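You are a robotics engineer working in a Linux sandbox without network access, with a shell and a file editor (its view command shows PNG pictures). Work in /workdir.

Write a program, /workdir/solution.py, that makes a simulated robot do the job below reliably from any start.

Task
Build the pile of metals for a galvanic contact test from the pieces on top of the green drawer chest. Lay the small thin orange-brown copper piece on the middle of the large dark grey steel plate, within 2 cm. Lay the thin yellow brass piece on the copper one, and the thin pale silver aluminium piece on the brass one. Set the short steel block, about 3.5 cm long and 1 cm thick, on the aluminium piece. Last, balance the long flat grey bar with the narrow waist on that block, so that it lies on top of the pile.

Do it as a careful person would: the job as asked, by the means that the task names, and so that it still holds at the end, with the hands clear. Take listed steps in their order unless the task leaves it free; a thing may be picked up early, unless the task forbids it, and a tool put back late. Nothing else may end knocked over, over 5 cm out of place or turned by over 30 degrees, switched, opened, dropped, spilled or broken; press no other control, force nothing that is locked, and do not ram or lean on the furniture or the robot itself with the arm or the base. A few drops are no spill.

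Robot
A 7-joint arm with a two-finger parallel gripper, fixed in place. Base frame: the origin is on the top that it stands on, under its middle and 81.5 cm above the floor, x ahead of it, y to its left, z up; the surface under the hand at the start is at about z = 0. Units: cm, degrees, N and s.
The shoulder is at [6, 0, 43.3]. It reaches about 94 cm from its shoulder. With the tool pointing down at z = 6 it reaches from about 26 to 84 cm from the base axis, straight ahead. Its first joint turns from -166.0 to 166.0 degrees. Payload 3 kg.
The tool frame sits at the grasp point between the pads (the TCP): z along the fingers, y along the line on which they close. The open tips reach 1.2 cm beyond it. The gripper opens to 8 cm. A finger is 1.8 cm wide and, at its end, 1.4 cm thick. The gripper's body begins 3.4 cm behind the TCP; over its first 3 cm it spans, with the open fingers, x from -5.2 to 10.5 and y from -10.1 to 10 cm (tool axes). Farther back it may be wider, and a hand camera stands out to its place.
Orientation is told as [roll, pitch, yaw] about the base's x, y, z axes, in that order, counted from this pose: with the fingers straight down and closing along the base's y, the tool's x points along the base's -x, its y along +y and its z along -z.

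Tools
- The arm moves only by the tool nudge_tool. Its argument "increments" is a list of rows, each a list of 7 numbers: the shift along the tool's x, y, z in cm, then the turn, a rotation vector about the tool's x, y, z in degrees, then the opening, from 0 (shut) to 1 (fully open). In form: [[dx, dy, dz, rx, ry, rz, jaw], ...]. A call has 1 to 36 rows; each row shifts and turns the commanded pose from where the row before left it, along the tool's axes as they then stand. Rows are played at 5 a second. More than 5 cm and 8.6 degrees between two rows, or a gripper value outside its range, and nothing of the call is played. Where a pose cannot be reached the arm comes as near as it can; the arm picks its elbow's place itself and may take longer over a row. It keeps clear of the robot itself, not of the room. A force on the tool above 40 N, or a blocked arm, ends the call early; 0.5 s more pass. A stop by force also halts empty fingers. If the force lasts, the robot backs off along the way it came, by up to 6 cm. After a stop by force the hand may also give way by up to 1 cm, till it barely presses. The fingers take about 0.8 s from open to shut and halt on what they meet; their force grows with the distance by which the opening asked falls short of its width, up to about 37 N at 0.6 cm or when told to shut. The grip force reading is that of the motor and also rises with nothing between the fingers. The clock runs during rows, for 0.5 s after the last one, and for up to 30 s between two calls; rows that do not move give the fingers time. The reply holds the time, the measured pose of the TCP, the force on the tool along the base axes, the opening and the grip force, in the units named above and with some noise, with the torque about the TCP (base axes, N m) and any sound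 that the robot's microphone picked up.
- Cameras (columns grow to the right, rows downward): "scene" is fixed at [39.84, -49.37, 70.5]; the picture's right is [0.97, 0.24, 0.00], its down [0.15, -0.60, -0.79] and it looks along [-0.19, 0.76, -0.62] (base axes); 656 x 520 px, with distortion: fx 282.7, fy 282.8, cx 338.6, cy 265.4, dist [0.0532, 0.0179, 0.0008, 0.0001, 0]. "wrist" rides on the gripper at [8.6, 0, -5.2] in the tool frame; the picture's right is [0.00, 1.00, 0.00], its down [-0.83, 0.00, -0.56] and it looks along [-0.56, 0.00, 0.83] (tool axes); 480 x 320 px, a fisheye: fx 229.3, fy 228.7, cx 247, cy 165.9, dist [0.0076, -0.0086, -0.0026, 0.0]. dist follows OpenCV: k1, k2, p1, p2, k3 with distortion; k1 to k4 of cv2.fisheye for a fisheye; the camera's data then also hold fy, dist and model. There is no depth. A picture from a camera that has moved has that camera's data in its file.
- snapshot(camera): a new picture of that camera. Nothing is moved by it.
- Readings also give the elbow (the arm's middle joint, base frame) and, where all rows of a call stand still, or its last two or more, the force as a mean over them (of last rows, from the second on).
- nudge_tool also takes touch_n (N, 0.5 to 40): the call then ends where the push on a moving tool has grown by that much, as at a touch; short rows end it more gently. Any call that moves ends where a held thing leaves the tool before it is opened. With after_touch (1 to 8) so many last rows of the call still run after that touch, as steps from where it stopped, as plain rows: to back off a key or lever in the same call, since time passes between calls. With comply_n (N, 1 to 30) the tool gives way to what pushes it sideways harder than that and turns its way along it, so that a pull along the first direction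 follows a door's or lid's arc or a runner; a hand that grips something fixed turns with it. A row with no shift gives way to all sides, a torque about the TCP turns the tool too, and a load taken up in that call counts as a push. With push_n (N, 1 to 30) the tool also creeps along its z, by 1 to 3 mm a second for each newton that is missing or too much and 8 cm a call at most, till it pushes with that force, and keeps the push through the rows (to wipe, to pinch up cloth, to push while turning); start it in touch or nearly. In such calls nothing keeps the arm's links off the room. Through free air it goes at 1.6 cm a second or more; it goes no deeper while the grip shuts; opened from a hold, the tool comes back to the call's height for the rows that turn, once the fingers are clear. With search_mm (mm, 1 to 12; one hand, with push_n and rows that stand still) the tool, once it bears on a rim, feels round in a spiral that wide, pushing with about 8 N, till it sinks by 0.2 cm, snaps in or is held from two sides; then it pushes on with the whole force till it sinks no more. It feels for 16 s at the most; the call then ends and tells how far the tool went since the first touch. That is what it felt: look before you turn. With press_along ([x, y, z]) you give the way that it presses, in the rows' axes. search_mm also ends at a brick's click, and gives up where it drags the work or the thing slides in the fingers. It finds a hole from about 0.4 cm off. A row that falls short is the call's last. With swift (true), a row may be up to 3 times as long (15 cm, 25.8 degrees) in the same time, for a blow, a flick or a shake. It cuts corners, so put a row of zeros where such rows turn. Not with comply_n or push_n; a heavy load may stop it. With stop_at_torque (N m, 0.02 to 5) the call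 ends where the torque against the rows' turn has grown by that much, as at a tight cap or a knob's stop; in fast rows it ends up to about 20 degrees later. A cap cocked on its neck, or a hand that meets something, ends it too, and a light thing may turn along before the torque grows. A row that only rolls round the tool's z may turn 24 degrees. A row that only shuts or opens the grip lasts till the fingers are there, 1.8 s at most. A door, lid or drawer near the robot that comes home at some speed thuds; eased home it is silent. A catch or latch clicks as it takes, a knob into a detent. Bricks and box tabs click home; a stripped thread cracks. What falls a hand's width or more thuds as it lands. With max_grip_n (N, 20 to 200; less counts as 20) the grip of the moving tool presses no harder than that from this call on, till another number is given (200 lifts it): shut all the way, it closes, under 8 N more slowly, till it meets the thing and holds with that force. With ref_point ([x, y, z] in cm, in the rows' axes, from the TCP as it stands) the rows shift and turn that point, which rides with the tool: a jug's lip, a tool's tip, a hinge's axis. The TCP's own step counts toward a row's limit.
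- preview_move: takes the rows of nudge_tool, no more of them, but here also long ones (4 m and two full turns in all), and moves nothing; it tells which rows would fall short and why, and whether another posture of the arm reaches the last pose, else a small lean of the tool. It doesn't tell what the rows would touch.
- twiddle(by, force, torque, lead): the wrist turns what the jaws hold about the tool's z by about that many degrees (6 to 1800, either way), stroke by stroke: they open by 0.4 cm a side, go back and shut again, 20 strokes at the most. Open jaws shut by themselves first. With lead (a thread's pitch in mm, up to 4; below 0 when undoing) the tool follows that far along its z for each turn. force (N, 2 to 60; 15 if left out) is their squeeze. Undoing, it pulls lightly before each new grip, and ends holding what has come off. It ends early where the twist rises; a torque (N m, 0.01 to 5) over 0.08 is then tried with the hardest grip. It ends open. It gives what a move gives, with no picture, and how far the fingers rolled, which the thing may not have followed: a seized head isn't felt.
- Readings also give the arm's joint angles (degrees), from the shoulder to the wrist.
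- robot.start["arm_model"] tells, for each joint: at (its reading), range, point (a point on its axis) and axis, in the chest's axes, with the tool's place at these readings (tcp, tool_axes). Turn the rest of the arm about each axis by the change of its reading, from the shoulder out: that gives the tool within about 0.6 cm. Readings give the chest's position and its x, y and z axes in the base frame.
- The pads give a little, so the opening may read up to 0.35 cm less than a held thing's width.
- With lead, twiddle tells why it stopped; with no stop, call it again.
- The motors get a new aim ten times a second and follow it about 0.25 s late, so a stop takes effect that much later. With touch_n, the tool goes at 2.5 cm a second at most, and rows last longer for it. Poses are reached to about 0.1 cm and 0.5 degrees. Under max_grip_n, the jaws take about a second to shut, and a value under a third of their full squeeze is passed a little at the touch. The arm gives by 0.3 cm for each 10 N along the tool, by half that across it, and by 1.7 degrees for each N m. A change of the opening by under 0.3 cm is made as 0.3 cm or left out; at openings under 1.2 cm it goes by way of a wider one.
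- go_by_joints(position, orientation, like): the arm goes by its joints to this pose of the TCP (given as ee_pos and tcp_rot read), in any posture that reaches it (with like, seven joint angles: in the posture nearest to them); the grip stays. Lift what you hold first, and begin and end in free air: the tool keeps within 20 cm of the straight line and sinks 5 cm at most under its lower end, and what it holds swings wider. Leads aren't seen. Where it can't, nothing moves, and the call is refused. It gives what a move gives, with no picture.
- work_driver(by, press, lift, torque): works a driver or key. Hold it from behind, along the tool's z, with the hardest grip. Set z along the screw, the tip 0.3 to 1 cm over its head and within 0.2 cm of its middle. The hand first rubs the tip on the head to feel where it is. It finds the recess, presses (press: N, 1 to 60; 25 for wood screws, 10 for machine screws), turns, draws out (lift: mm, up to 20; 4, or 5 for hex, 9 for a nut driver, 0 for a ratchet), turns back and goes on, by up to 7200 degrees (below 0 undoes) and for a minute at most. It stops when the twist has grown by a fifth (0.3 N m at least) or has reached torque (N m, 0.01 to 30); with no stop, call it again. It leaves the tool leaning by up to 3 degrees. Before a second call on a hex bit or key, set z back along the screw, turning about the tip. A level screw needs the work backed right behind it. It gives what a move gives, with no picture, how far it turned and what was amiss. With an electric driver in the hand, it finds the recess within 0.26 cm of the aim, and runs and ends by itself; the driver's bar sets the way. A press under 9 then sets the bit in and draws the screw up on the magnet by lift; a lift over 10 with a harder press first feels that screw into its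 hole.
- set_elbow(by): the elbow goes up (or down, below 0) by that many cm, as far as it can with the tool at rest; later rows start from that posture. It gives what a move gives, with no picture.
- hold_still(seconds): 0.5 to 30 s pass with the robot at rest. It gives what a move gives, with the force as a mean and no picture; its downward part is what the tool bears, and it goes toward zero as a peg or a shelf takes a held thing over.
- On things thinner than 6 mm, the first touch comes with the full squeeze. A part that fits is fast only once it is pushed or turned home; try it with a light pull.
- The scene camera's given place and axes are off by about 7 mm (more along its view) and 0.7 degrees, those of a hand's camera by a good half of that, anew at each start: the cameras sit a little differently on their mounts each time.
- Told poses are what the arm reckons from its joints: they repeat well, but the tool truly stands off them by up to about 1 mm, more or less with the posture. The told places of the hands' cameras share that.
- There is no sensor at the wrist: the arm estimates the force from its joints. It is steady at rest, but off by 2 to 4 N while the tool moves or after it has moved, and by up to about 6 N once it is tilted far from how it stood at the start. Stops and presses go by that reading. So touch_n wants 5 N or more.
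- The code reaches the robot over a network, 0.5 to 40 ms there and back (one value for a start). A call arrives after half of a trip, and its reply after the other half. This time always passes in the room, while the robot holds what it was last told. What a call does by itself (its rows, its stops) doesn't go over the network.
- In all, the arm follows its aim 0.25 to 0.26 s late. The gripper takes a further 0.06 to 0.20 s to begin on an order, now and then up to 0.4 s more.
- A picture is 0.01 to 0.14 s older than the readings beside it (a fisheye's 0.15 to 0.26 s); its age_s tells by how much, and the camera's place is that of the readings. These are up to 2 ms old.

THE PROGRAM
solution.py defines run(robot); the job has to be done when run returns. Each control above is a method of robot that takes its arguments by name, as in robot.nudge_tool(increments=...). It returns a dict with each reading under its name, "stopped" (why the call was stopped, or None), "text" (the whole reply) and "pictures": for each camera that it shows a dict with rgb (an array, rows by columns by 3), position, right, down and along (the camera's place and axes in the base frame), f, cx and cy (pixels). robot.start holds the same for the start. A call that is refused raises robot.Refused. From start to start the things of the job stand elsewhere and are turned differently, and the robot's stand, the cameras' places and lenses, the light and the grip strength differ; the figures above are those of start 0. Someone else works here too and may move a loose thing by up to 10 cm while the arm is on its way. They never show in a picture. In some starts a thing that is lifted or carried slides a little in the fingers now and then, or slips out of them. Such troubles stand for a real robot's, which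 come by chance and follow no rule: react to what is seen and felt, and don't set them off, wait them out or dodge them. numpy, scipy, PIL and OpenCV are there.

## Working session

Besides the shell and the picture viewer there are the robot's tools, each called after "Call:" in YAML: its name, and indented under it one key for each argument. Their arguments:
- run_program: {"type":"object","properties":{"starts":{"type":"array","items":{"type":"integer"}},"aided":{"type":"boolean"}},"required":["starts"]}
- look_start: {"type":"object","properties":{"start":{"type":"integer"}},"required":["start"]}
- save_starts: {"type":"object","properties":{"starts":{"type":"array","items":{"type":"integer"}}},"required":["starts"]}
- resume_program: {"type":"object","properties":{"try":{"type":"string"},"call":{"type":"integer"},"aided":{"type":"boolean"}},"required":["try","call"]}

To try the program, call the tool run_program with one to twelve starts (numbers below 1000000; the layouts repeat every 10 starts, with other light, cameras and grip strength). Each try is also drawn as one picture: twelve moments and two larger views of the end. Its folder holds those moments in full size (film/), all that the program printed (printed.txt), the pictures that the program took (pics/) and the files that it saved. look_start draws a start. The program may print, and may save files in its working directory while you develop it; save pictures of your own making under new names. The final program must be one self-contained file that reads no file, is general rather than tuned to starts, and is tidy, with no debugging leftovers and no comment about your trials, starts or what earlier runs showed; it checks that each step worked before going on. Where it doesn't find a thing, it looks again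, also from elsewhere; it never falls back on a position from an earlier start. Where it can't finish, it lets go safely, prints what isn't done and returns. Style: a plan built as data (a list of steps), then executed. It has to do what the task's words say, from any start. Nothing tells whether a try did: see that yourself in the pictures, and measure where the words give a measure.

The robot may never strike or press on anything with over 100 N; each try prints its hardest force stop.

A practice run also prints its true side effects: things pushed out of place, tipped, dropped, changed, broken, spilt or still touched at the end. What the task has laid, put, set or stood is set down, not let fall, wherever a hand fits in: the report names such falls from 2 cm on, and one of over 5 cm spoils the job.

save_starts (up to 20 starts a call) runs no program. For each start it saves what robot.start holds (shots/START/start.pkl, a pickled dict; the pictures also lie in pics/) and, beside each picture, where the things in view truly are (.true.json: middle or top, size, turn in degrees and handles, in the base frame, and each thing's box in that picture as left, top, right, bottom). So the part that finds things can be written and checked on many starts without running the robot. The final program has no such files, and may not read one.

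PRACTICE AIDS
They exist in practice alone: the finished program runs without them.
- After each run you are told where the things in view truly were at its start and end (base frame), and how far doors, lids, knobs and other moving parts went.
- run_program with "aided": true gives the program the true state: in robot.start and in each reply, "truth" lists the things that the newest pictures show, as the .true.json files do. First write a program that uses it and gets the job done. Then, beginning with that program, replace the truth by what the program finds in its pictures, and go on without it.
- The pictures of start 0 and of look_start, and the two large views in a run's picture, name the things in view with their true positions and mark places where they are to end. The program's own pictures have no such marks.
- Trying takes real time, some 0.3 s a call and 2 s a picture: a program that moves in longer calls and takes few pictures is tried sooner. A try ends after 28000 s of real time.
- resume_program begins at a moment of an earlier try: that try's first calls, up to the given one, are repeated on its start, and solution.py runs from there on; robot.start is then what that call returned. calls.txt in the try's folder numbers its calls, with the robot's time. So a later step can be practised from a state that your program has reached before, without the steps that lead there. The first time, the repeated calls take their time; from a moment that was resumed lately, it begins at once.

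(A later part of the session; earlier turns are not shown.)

View /workdir/view/wrist0.png

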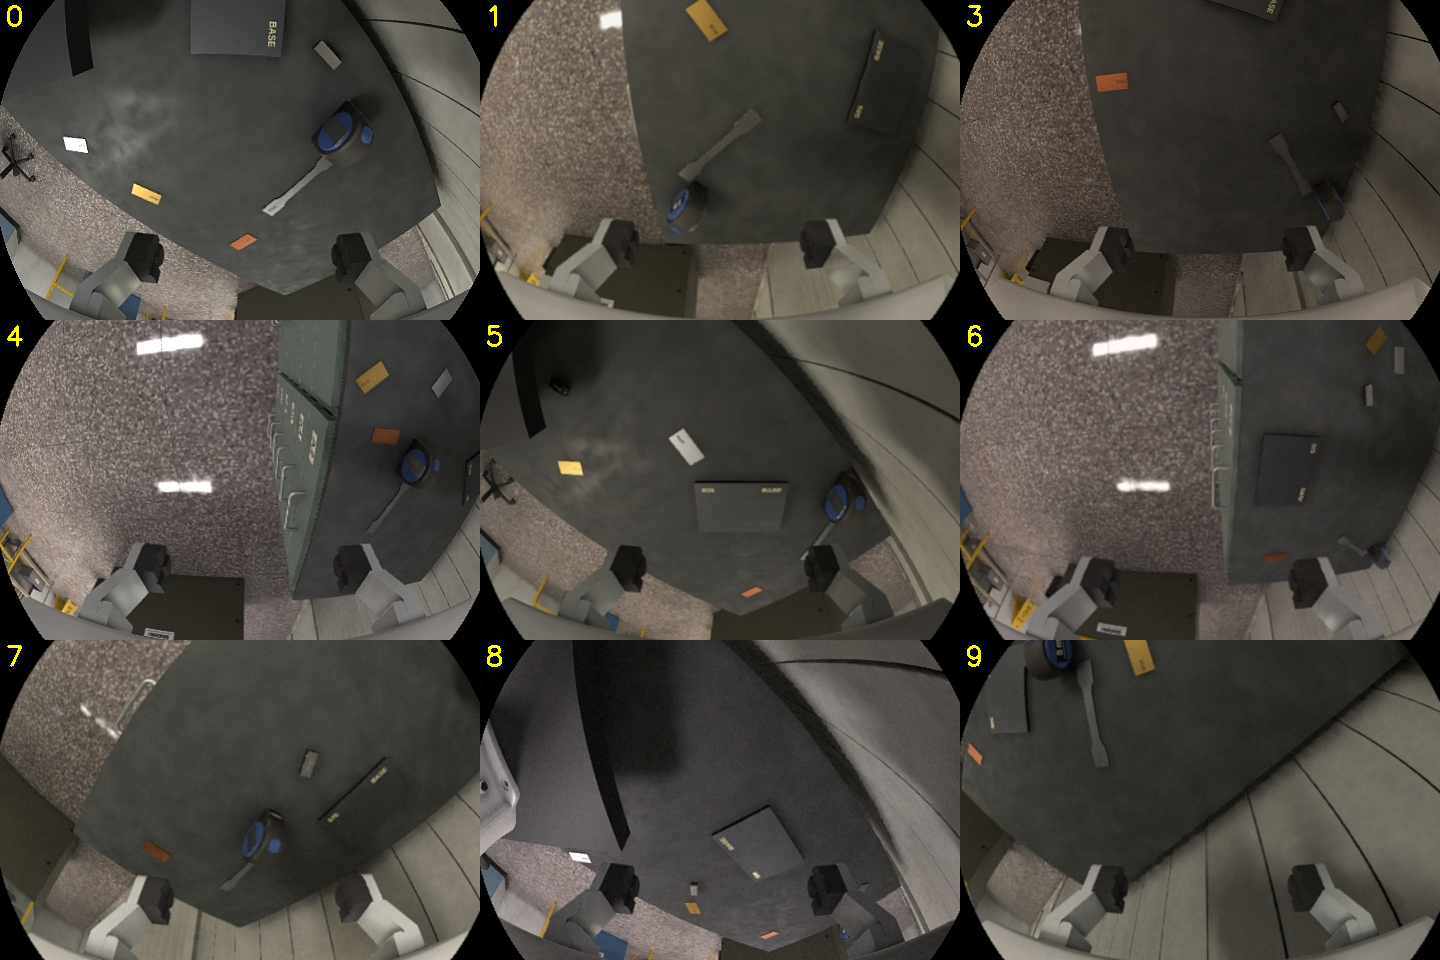

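View /workdir/view/scene0.png

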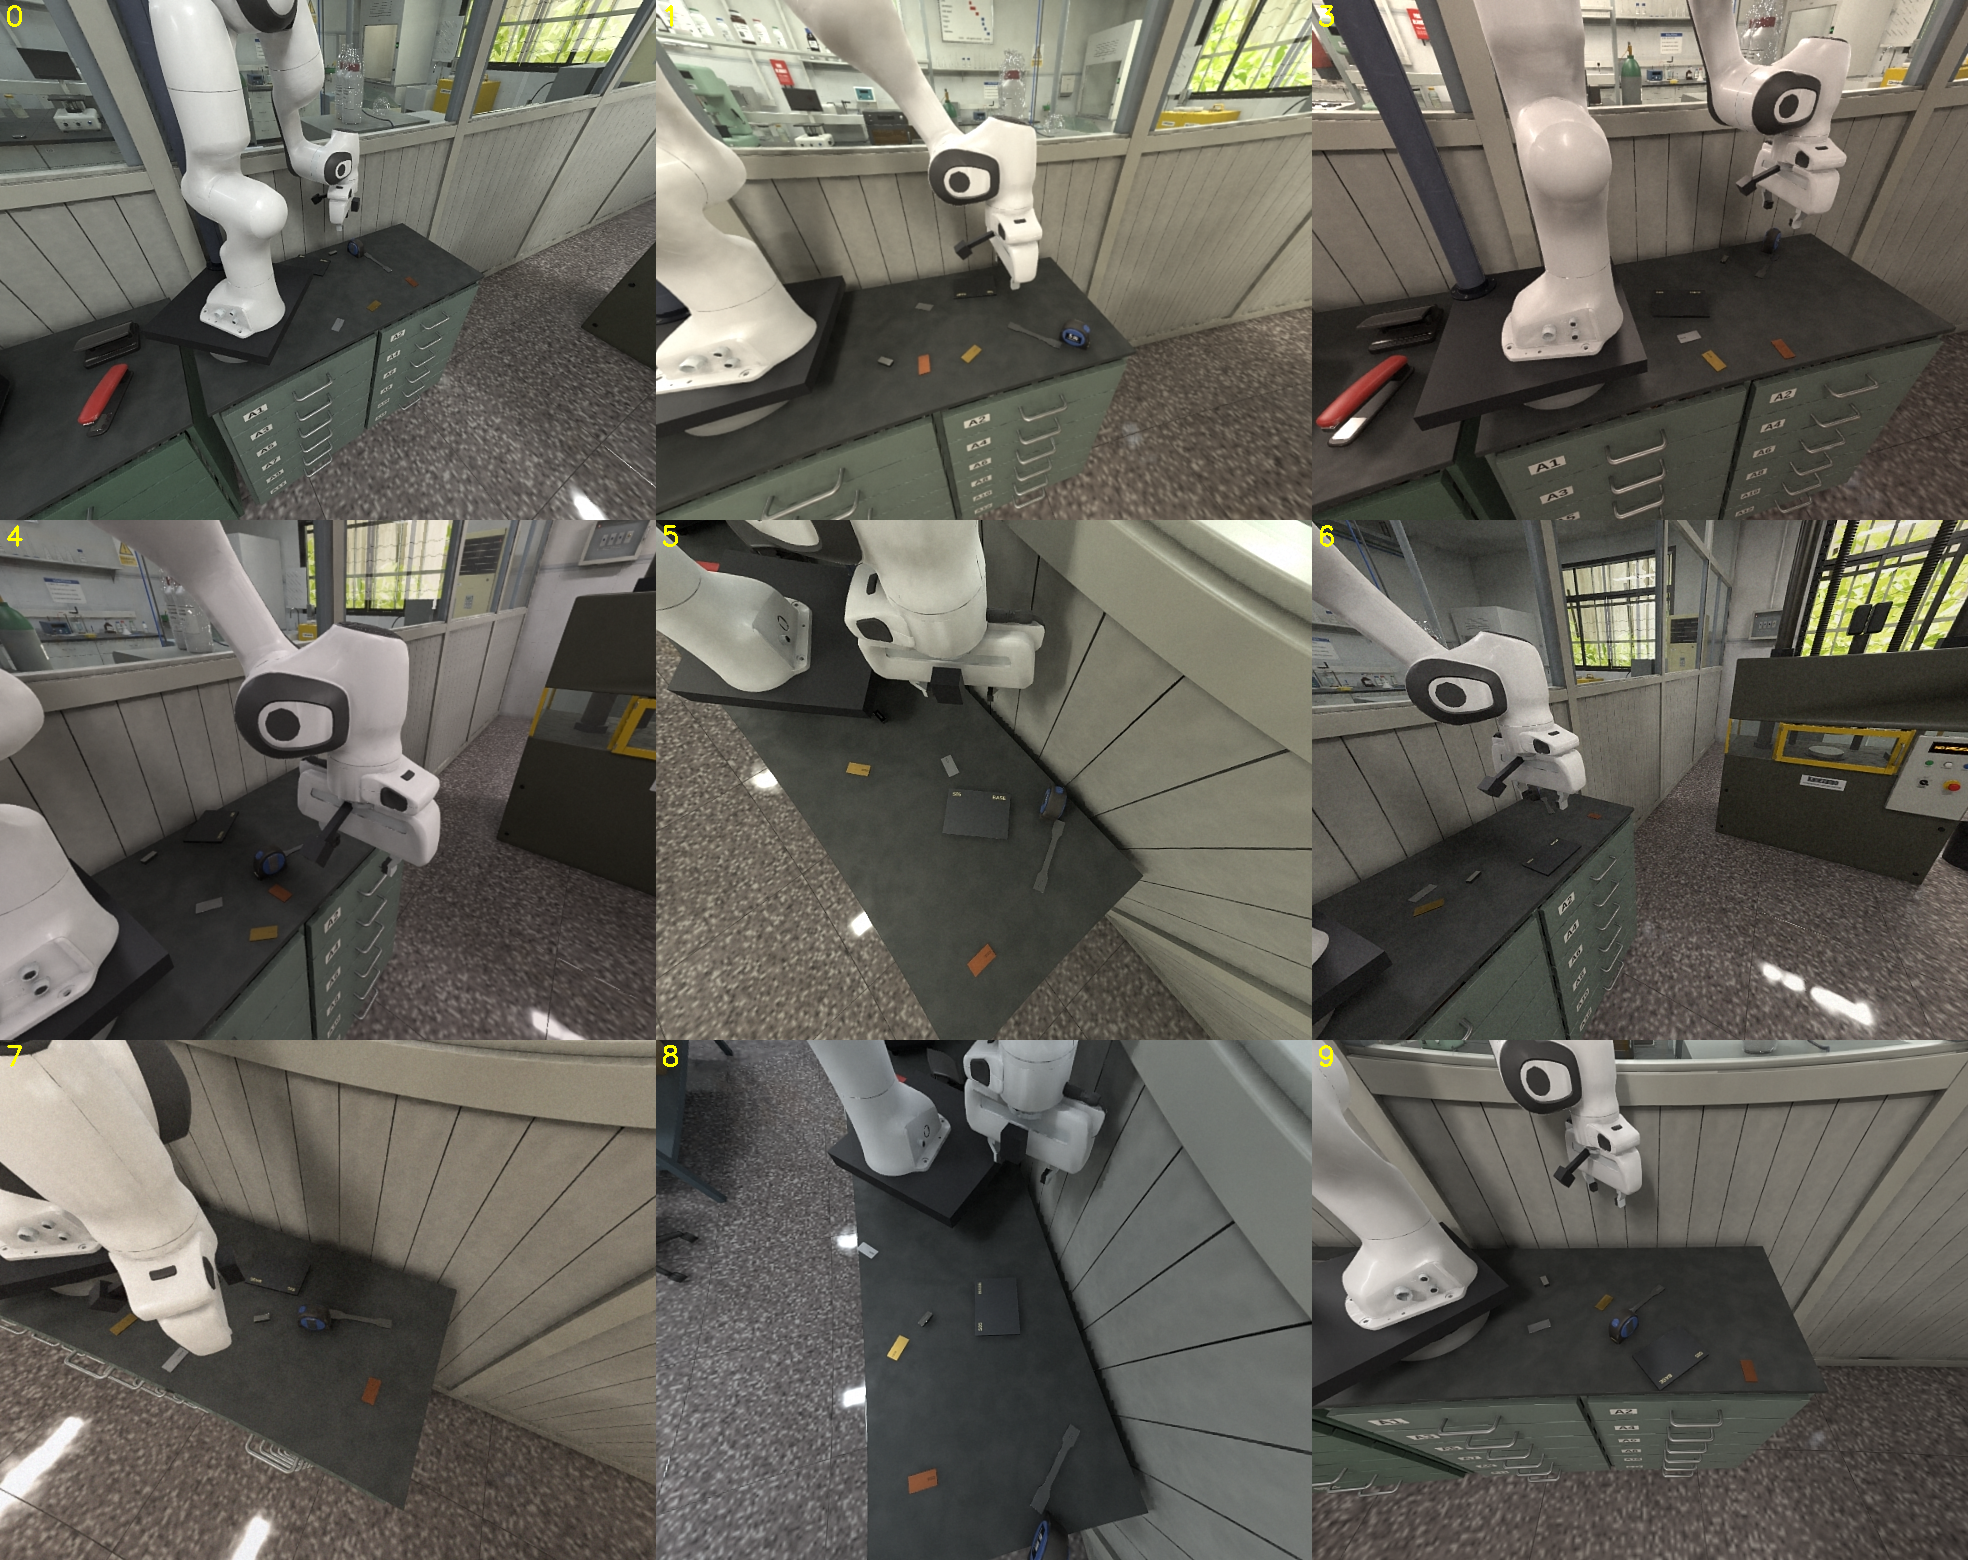

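View /workdir/view/wrist1.png

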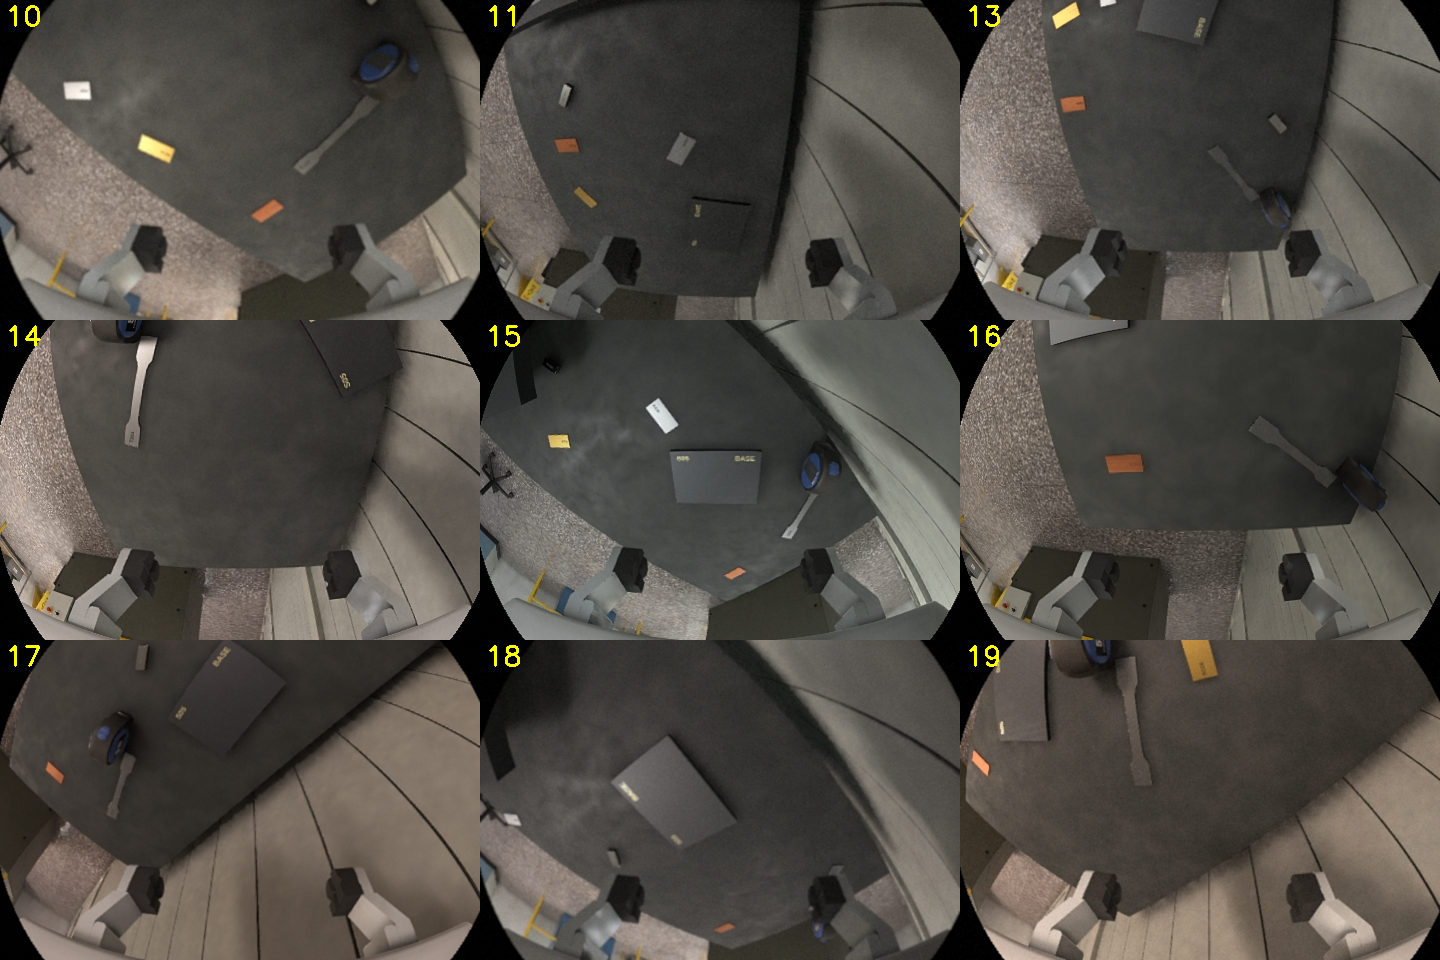

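```bash
mkdir -p /workdir/dev && cd /workdir && cat > dev/geo.py <<'EOF'
import numpy as np, cv2, pickle, json
def project(cam, P):
    P=np.asarray(P,float)-cam['position']
    x,y,z=P@cam['right'],P@cam['down'],P@cam['along']
    d=cam['dist']
    if cam['model']=='fisheye':
        r=np.hypot(x,y); t=np.arctan2(r,z); t2=t*t
        s=t*(1+t2*(d[0]+t2*(d[1]+t2*(d[2]+t2*d[3]))))/np.maximum(r,1e-9)
        u,v=x*s,y*s; ok=t<1.3
    else:
        ok=z>1; z=np.maximum(z,1); a,b=x/z,y/z; r2=a*a+b*b
        k=1+r2*(d[0]+r2*(d[1]+r2*d[4]))
        u=a*k+2*d[2]*a*b+d[3]*(r2+2*a*a); v=b*k+d[2]*(r2+2*b*b)+2*d[3]*a*b
    return np.stack([cam['f']*u+cam['cx'],cam['fy']*v+cam['cy']],-1),ok
def ortho(cam,x0,x1,y0,y1,res,z=0,rot=0):
    xs=np.arange(x0,x1,res); ys=np.arange(y1,y0,-res)
    X,Y=np.meshgrid(xs,ys); c,s=np.cos(np.radians(rot)),np.sin(np.radians(rot))
    uv,ok=project(cam,np.stack([c*X-s*Y,s*X+c*Y,0*X+z],-1))
    uv[~ok]=-10
    return cv2.remap(cam['rgb'],uv[...,0].astype('f'),uv[...,1].astype('f'),cv2.INTER_LINEAR)
def start(s): return pickle.load(open(f'/workdir/shots/{s}/start.pkl','rb'))
def truth(s):
    th={}
    for c in ('scene','wrist'):
        for t in json.load(open(f'/workdir/shots/{s}/pics/000_{c}.true.json'))['things']: th[t['name']]=t
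    return th
ROT={0:45,1:0,3:0,4:0,5:45,6:0,7:-45,8:45,9:-45}
EOF
cat > dev/v1.py <<'EOF'
from geo import *
rows=[]
for s in (0,1,3,5,8,9):
    d=start(s); ims=[]
    for c in ('scene','wrist'):
        im=ortho(d['pictures'][c],-40,110,-35,45,0.2,rot=ROT[s%10])[:,:,::-1].copy()
        im=np.clip((im/255.)**0.7*280,0,255).astype('uint8')
        for x in range(-40,110,10):
            cv2.putText(im,str(x),(int((x+40)/.2),395),0,0.35,(0,255,255),1)
            for y in range(-30,45,10): cv2.circle(im,(int((x+40)/.2),int((45-y)/.2)),1,(0,255,255),-1)
        for y in range(-30,45,10): cv2.putText(im,str(y),(0,int((45-y)/.2)),0,0.35,(0,255,255),1)
        ims.append(im)
    rows.append(np.hstack(ims))
cv2.imwrite('/workdir/view/a.png',np.vstack(rows[:3]));cv2.imwrite('/workdir/view/b.png',np.vstack(rows[3:]))
EOF
cd dev; python3 v1.py
```

```text
(no output)
```

View /workdir/view/a.png

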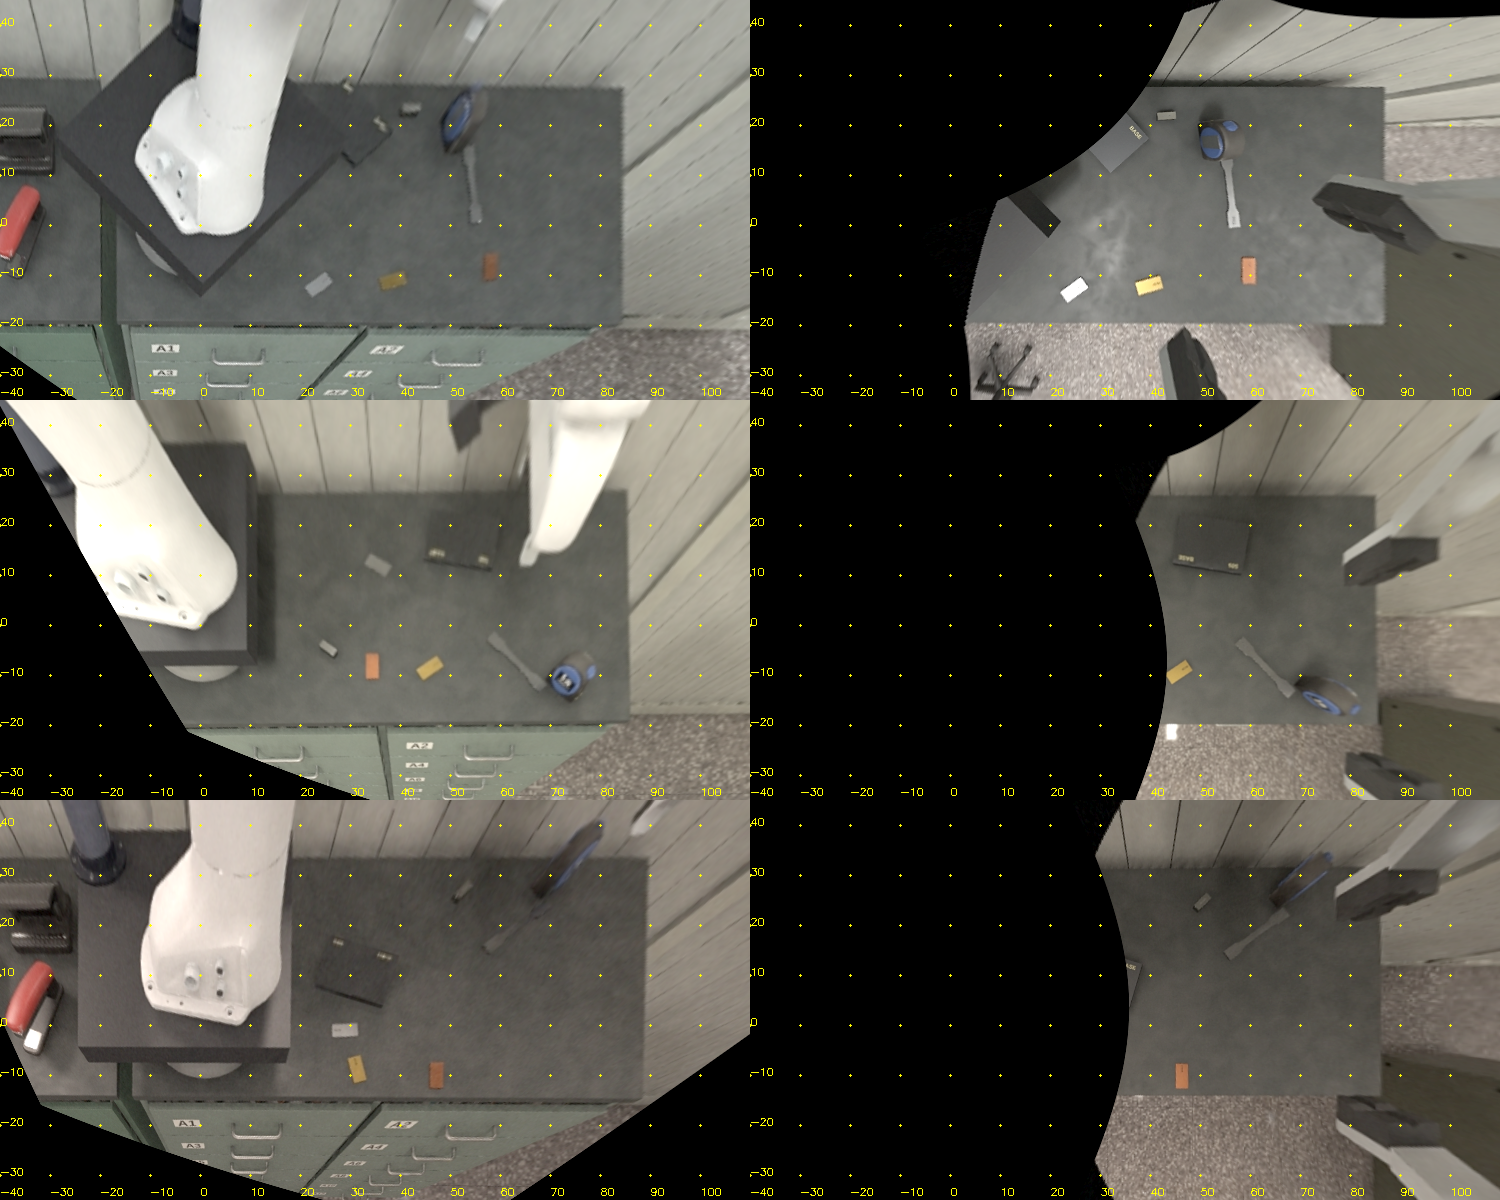

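View /workdir/view/b.png

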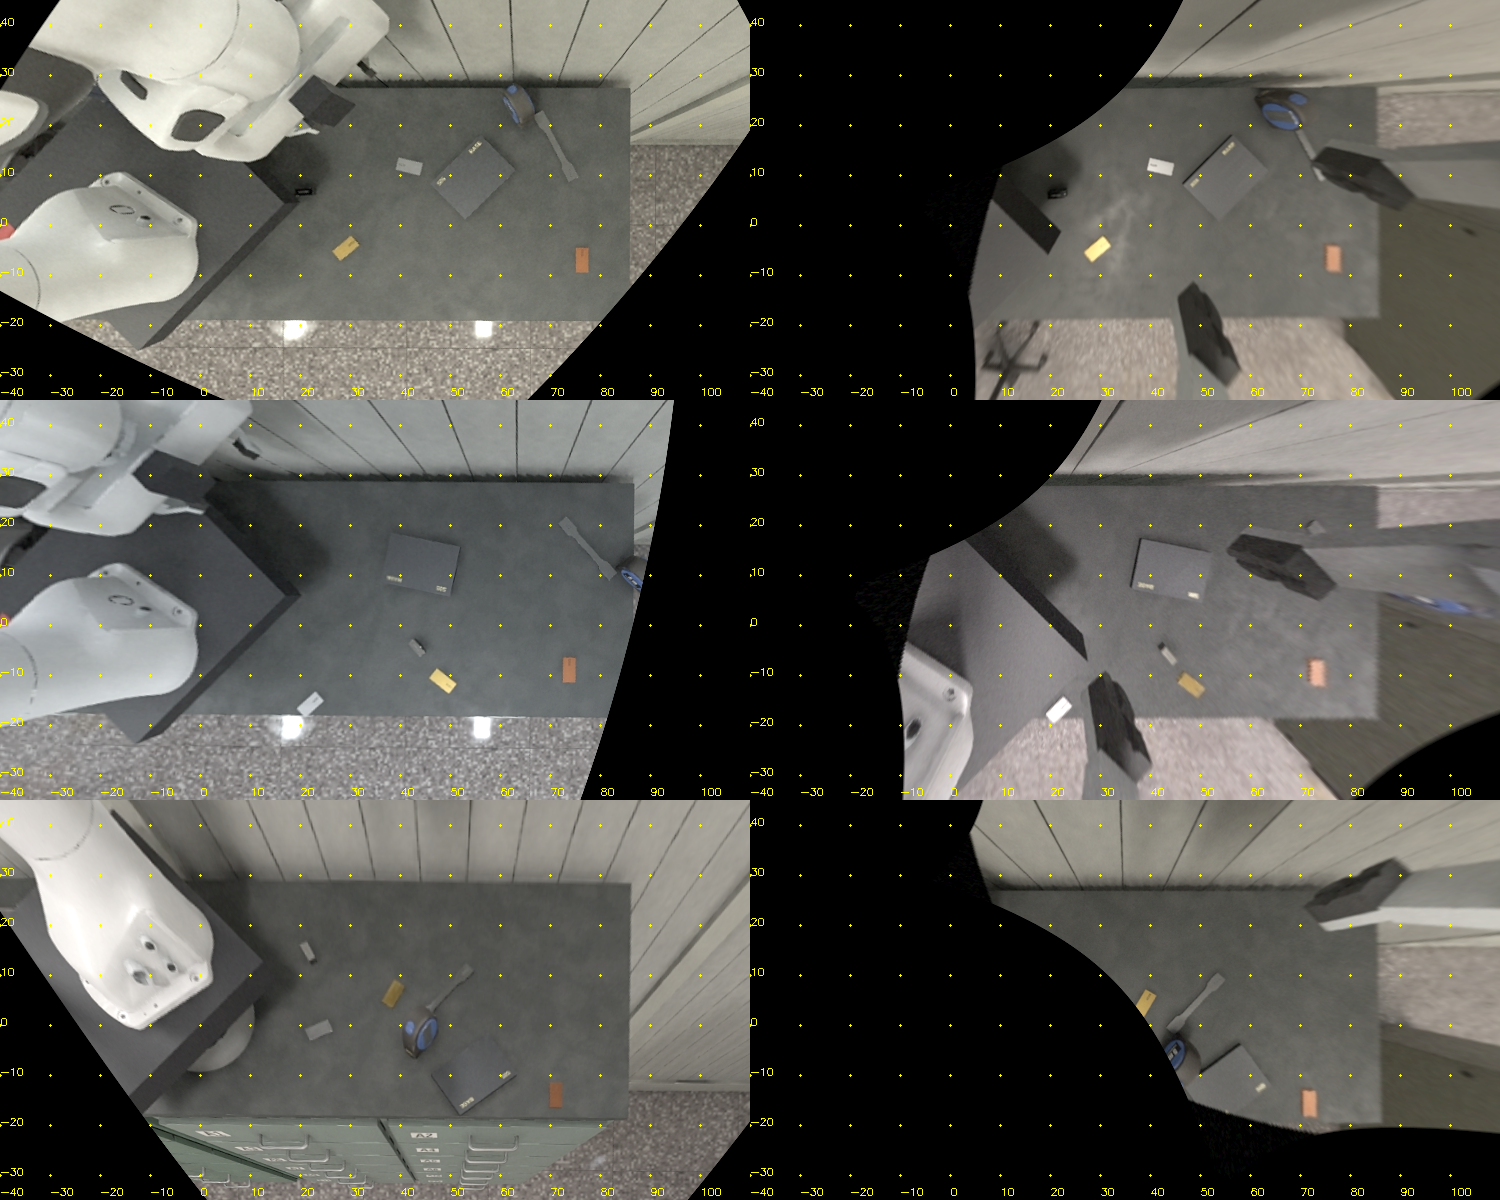

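```bash
cd /workdir && cat > dev/motion0.py <<'EOF'
import numpy as np, time, os, sys, pickle
from scipy.spatial.transform import Rotation as Rot
R0=np.diag([-1.,1,-1])
def rot(rpy): return Rot.from_euler('xyz',rpy,degrees=True).as_matrix()@R0
class Arm:
    def __init__(s,robot): s.r=robot; s.last=robot.start; s.jaw=1.
    def pose(s): return np.array(s.last['ee_pos']),rot(s.last['tcp_rot'])
    def rows(s,p,R,step=4.,turn=8.,jaw=None):
        p0,Ra=s.pose(); rv=Rot.from_matrix(Ra.T@R).as_rotvec(degrees=True)
        n=int(max(1,np.ceil(np.linalg.norm(p-p0)/step),np.ceil(np.linalg.norm(rv)/turn)))
        out=[]
        if jaw is not None: s.jaw=jaw
        for i in range(n):
            Ri=Ra@Rot.from_rotvec(rv*i/n,degrees=True).as_matrix()
            out.append([*map(float,Ri.T@(p-p0)/n),*map(float,rv/n),s.jaw])
        return out
    def go(s,p,rpy,step=4.,jaw=None,**k):
        rows=s.rows(np.array(p,float),rot(rpy),step,jaw=jaw)
        for i in range(0,len(rows),36):
            s.last=s.r.nudge_tool(increments=rows[i:i+36],**k)
        l=s.last
        print('go',np.round(p,2),rpy,'->',l['ee_pos'],l['tcp_rot'],'F',l['contact_force'],'w',l['width'],l['grip_force'],l['joint angles'],l['stopped'],'t',l['clock'])
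        return l
EOF
cat dev/motion0.py > solution.py; cat >> solution.py <<'EOF'
def run(robot):
    print(os.getcwd(), os.listdir('.'), os.path.exists('/workdir/dev'), [a for a in dir(robot) if not a.startswith('__')])
    a=Arm(robot)
    t=time.time(); l=a.go([40,0,22],[0,0,0]); print('real',time.time()-t); print(l['text']); print(l.keys(), type(l['pictures']), list(l['pictures'].keys()))
    t=time.time(); s=robot.snapshot(camera='wrist'); print('real',time.time()-t); print(s['text'], s.keys(), list(s['pictures'].keys()))
    for tgt,rpy in (([20,0,1.3],[0,0,0]),([10.6,19.9,1.3],[0,0,49]),([5.2,-21.8,1.3],[0,0,-55]),([30,0,1.3],[0,0,170]),([90,0,1.3],[0,0,0])):
        p0,Ra=a.pose(); rv=Rot.from_matrix(Ra.T@rot(rpy)).as_rotvec(degrees=True)
        t=time.time(); s=robot.preview_move(increments=[[*map(float,Ra.T@(np.array(tgt)-p0)),*map(float,rv),1]]); print('real',time.time()-t); print(tgt,{k:v for k,v in s.items() if k!='pictures'})
    for yaw in (0,90,-90):
        a.go([40,-15,35],[0,0,yaw]); robot.snapshot(camera='scene')
    a.go([34.4,-8.3,12],[0,0,-90]); robot.snapshot(camera='wrist')
    a.go([34.4,-8.3,5],[0,0,-90],jaw=0.6); robot.snapshot(camera='wrist')
    a.go([34.4,-8.3,2],[0,0,-90])
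    l=a.go([34.4,-8.3,0.8],[0,0,-90],step=0.1,touch_n=6); print(l['text'])
    l=robot.hold_still(seconds=0.5); print(l['text'])
    for i in range(4):
        p,_=a.pose(); a.last=robot.nudge_tool(increments=[[0,0,-0.04,0,0,0,0.6]]); print(a.last['ee_pos'],a.last['contact_force'])
    a.go([34.4,-8.3,1.27],[0,0,-90]); robot.snapshot(camera='wrist')
    p,_=a.pose(); l=a.go(p,[0,0,-90],jaw=0,max_grip_n=25); print(l['text']); robot.snapshot(camera='wrist')
    a.go([34.4,-8.3,6],[0,0,-90],step=1); robot.snapshot(camera='wrist')
    a.go([52.5,16.8,6],[0,0,-60],step=3); robot.snapshot(camera='wrist')
    l=a.go([52.5,16.8,3],[0,0,-60],step=1)
    l=a.go([52.5,16.8,1.7],[0,0,-60],step=0.1,touch_n=6); print(l['text'])
    p,_=a.pose(); l=a.go(p,[0,0,-60],jaw=0.6); robot.snapshot(camera='wrist')
    a.go([52.5,16.8,10],[0,0,-60],step=2); robot.snapshot(camera='wrist')
EOF
```

```text
(no output)
```

Call:
run_program:
  starts: [1]
  aided: true

```text
start 1: the program ran to its end; ended at 134 s after 51 calls; force stops 0; side effects: none; picture: runs/002_start1/film.png
truly, at the start (base frame, cm): copper coupon middle [34.4, -8.3, 0.2], turned -90.0 degrees; mould base plate middle [52.5, 16.8, 0.4], turned 171.0 degrees; brass coupon middle [46.0, -8.8, 0.2], turned -146.0 degrees; aluminium coupon middle [35.7, 12.1, 0.2], turned -32.0 degrees; gauge block middle [25.7, -5.1, 0.5], turned 143.0 degrees; tensile bar middle [63.4, -7.8, 0.2], turned -46.0 degrees; tape measure middle [72.6, -12.7, 3.3], turned -43.0 degrees; specimen archive drawer A2 middle [60.6, -4.9, -11.1], slid to 0.0 (shut 0.0, open 33.5)
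truly, at the end (base frame, cm): copper coupon middle [34.4, -8.4, 0.2], turned -90.0 degrees; mould base plate middle [52.5, 16.8, 0.4], turned 171.0 degrees; brass coupon middle [46.0, -8.8, 0.2], turned -146.0 degrees; aluminium coupon middle [35.7, 12.1, 0.2], turned -32.0 degrees; gauge block middle [25.7, -5.1, 0.5], turned 143.0 degrees; tensile bar middle [63.4, -7.8, 0.2], turned -46.0 degrees; specimen archive drawer A2 middle [60.6, -4.9, -11.1], slid to 0.0 (shut 0.0, open 33.5); tape measure middle [72.6, -12.7, 3.3], turned -43.0 degrees; specimen archive drawer A4 middle [60.6, -4.9, -22.5], slid to 0.0 (shut 0.0, open 33.5); specimen archive drawer A6 middle [60.6, -4.9, -33.9], slid to 0.0 (shut 0.0, open 33.5)
truly, parts that move: specimen archive drawer A2 slides from 0 (shut) to 335 (open) mm: 0 at the start, 0 to 0 on the way, 0 at the end; specimen archive drawer A1 slides from 0 (shut) to 335 (open) mm: 0 at the start, 0 to 0 on the way, 0 at the end; specimen archive drawer A4 slides from 0 (shut) to 335 (open) mm: 0 at the start, 0 to 0 on the way, 0 at the end; specimen archive drawer A3 slides from 0 (shut) to 335 (open) mm: 0 at the start, 0 to 0 on the way, 0 at the end; specimen archive drawer A5 slides from 0 (shut) to 335 (open) mm: 0 at the start, 0 to 0 on the way, 0 at the end; specimen archive drawer A6 slides from 0 (shut) to 335 (open) mm: 0 at the start, 0 to 0 on the way, 0 at the end
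]
chest axes: [[1.0, 0.0, 0.0], [0.0, 1.0, 0.0], [0.0, 0.0, 1.0]]
[35.01, -7.12, 1.37] [-1.0, 0.7, 0.5]
[35.02, -7.11, 1.51] [-0.2, 1.7, 0.7]
[35.03, -7.11, 1.51] [-0.1, 1.8, 0.7]
[35.03, -7.11, 1.51] [-0.2, 1.8, 0.9]
go [34.4  -8.3   1.27] [0, 0, -90] -> [34.36, -8.29, 1.28] [0.1, 0.2, -89.9] F [-0.2, 2.8, -1.1] w 4.81 0.1 [96.9, -55.8, -142.1, 147.5, -116.2, 34.3, -208.7] None t 90.0
go [34.36 -8.29  1.28] [0, 0, -90] -> [34.42, -8.36, 1.27] [-0.1, -0.3, -89.8] F [-0.4, 2.9, -0.8] w 2.39 20.9 [97.3, -55.7, -142.0, 147.5, -116.0, 34.8, -208.6] None t 91.2
clock: 91.2
ee_pos: [34.42, -8.36, 1.27]
tcp_rot: [-0.1, -0.3, -89.8]
contact_force: [-0.4, 2.9, -0.8]
wrist_torque: [-0.46, -0.06, -0.04]
width: 2.39
grip_force: 20.9
joint angles: [97.3, -55.7, -142.0, 147.5, -116.0, 34.8, -208.6]
elbow: [14.81, -28.9, 55.72]
joints allow a turn about the tool's z of: [350.0, -20.0]
chest position: [-0.0, -0.01, 43.29]
chest axes: [[1.0, 0.0, 0.0], [0.0, 1.0, 0.0], [0.0, 0.0, 1.0]]
go [34.4 -8.3  6. ] [0, 0, -90] -> [34.39, -8.32, 5.48] [0.1, 0.0, -90.4] F [-1.1, -0.3, -1.4] w 0.0 16.4 [101.4, -43.4, -142.4, 151.9, -108.5, 26.1, -208.6] stopped in row 5: the held thing left the tool; the commanded pose is now the measured one t 92.5
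go [52.5 16.8  6. ] [0, 0, -60] -> [41.75, 1.98, 5.65] [0.4, -0.2, -78.2] F [-0.7, -0.2, -0.1] w 0.0 16.7 [150.9, -36.2, -163.7, 144.3, -89.3, 9.5, -208.5] None t 94.4
go [52.5 16.8  3. ] [0, 0, -60] -> [42.64, 3.69, 5.27] [0.8, -0.4, -76.3] F [-0.8, 0.2, -0.8] w 0.0 16.2 [154.0, -37.3, -163.7, 142.7, -88.5, 9.8, -208.3] None t 95.5
go [52.5 16.8  1.7] [0, 0, -60] -> [53.43, 15.07, 5.04] [9.2, -4.2, -65.1] F [-0.7, 0.7, 0.9] w 0.0 16.4 [161.9, -46.7, -154.1, 125.3, -89.0, 18.2, -209.4] None t 131.7
clock: 131.7
ee_pos: [53.43, 15.07, 5.04]
tcp_rot: [9.2, -4.2, -65.1]
contact_force: [-0.7, 0.7, 0.9]
wrist_torque: [-0.15, 0.06, -0.02]
width: 0.0
grip_force: 16.4
joint angles: [161.9, -46.7, -154.1, 125.3, -89.0, 18.2, -209.4]
elbow: [33.8, -5.29, 59.59]
joints allow a turn about the tool's z of: [330.0, 0.0]
chest position: [-0.0, -0.01, 43.29]
chest axes: [[1.0, 0.0, 0.0], [0.0, 1.0, 0.0], [0.0, 0.0, 1.0]]
go [53.43 15.07  5.04] [0, 0, -60] -> [53.42, 15.07, 5.03] [9.2, -4.2, -65.1] F [-0.8, 0.8, 0.9] w 4.84 0.1 [161.9, -46.7, -154.1, 125.3, -89.0, 18.2, -209.4] None t 132.9
go [52.5 16.8 10. ] [0, 0, -60] -> [53.42, 15.07, 5.03] [9.2, -4.2, -65.1] F [-0.6, 0.8, 0.8] w 4.84 0.1 [161.9, -46.7, -154.1, 125.3, -89.0, 18.2, -209.4] None t 133.7
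```

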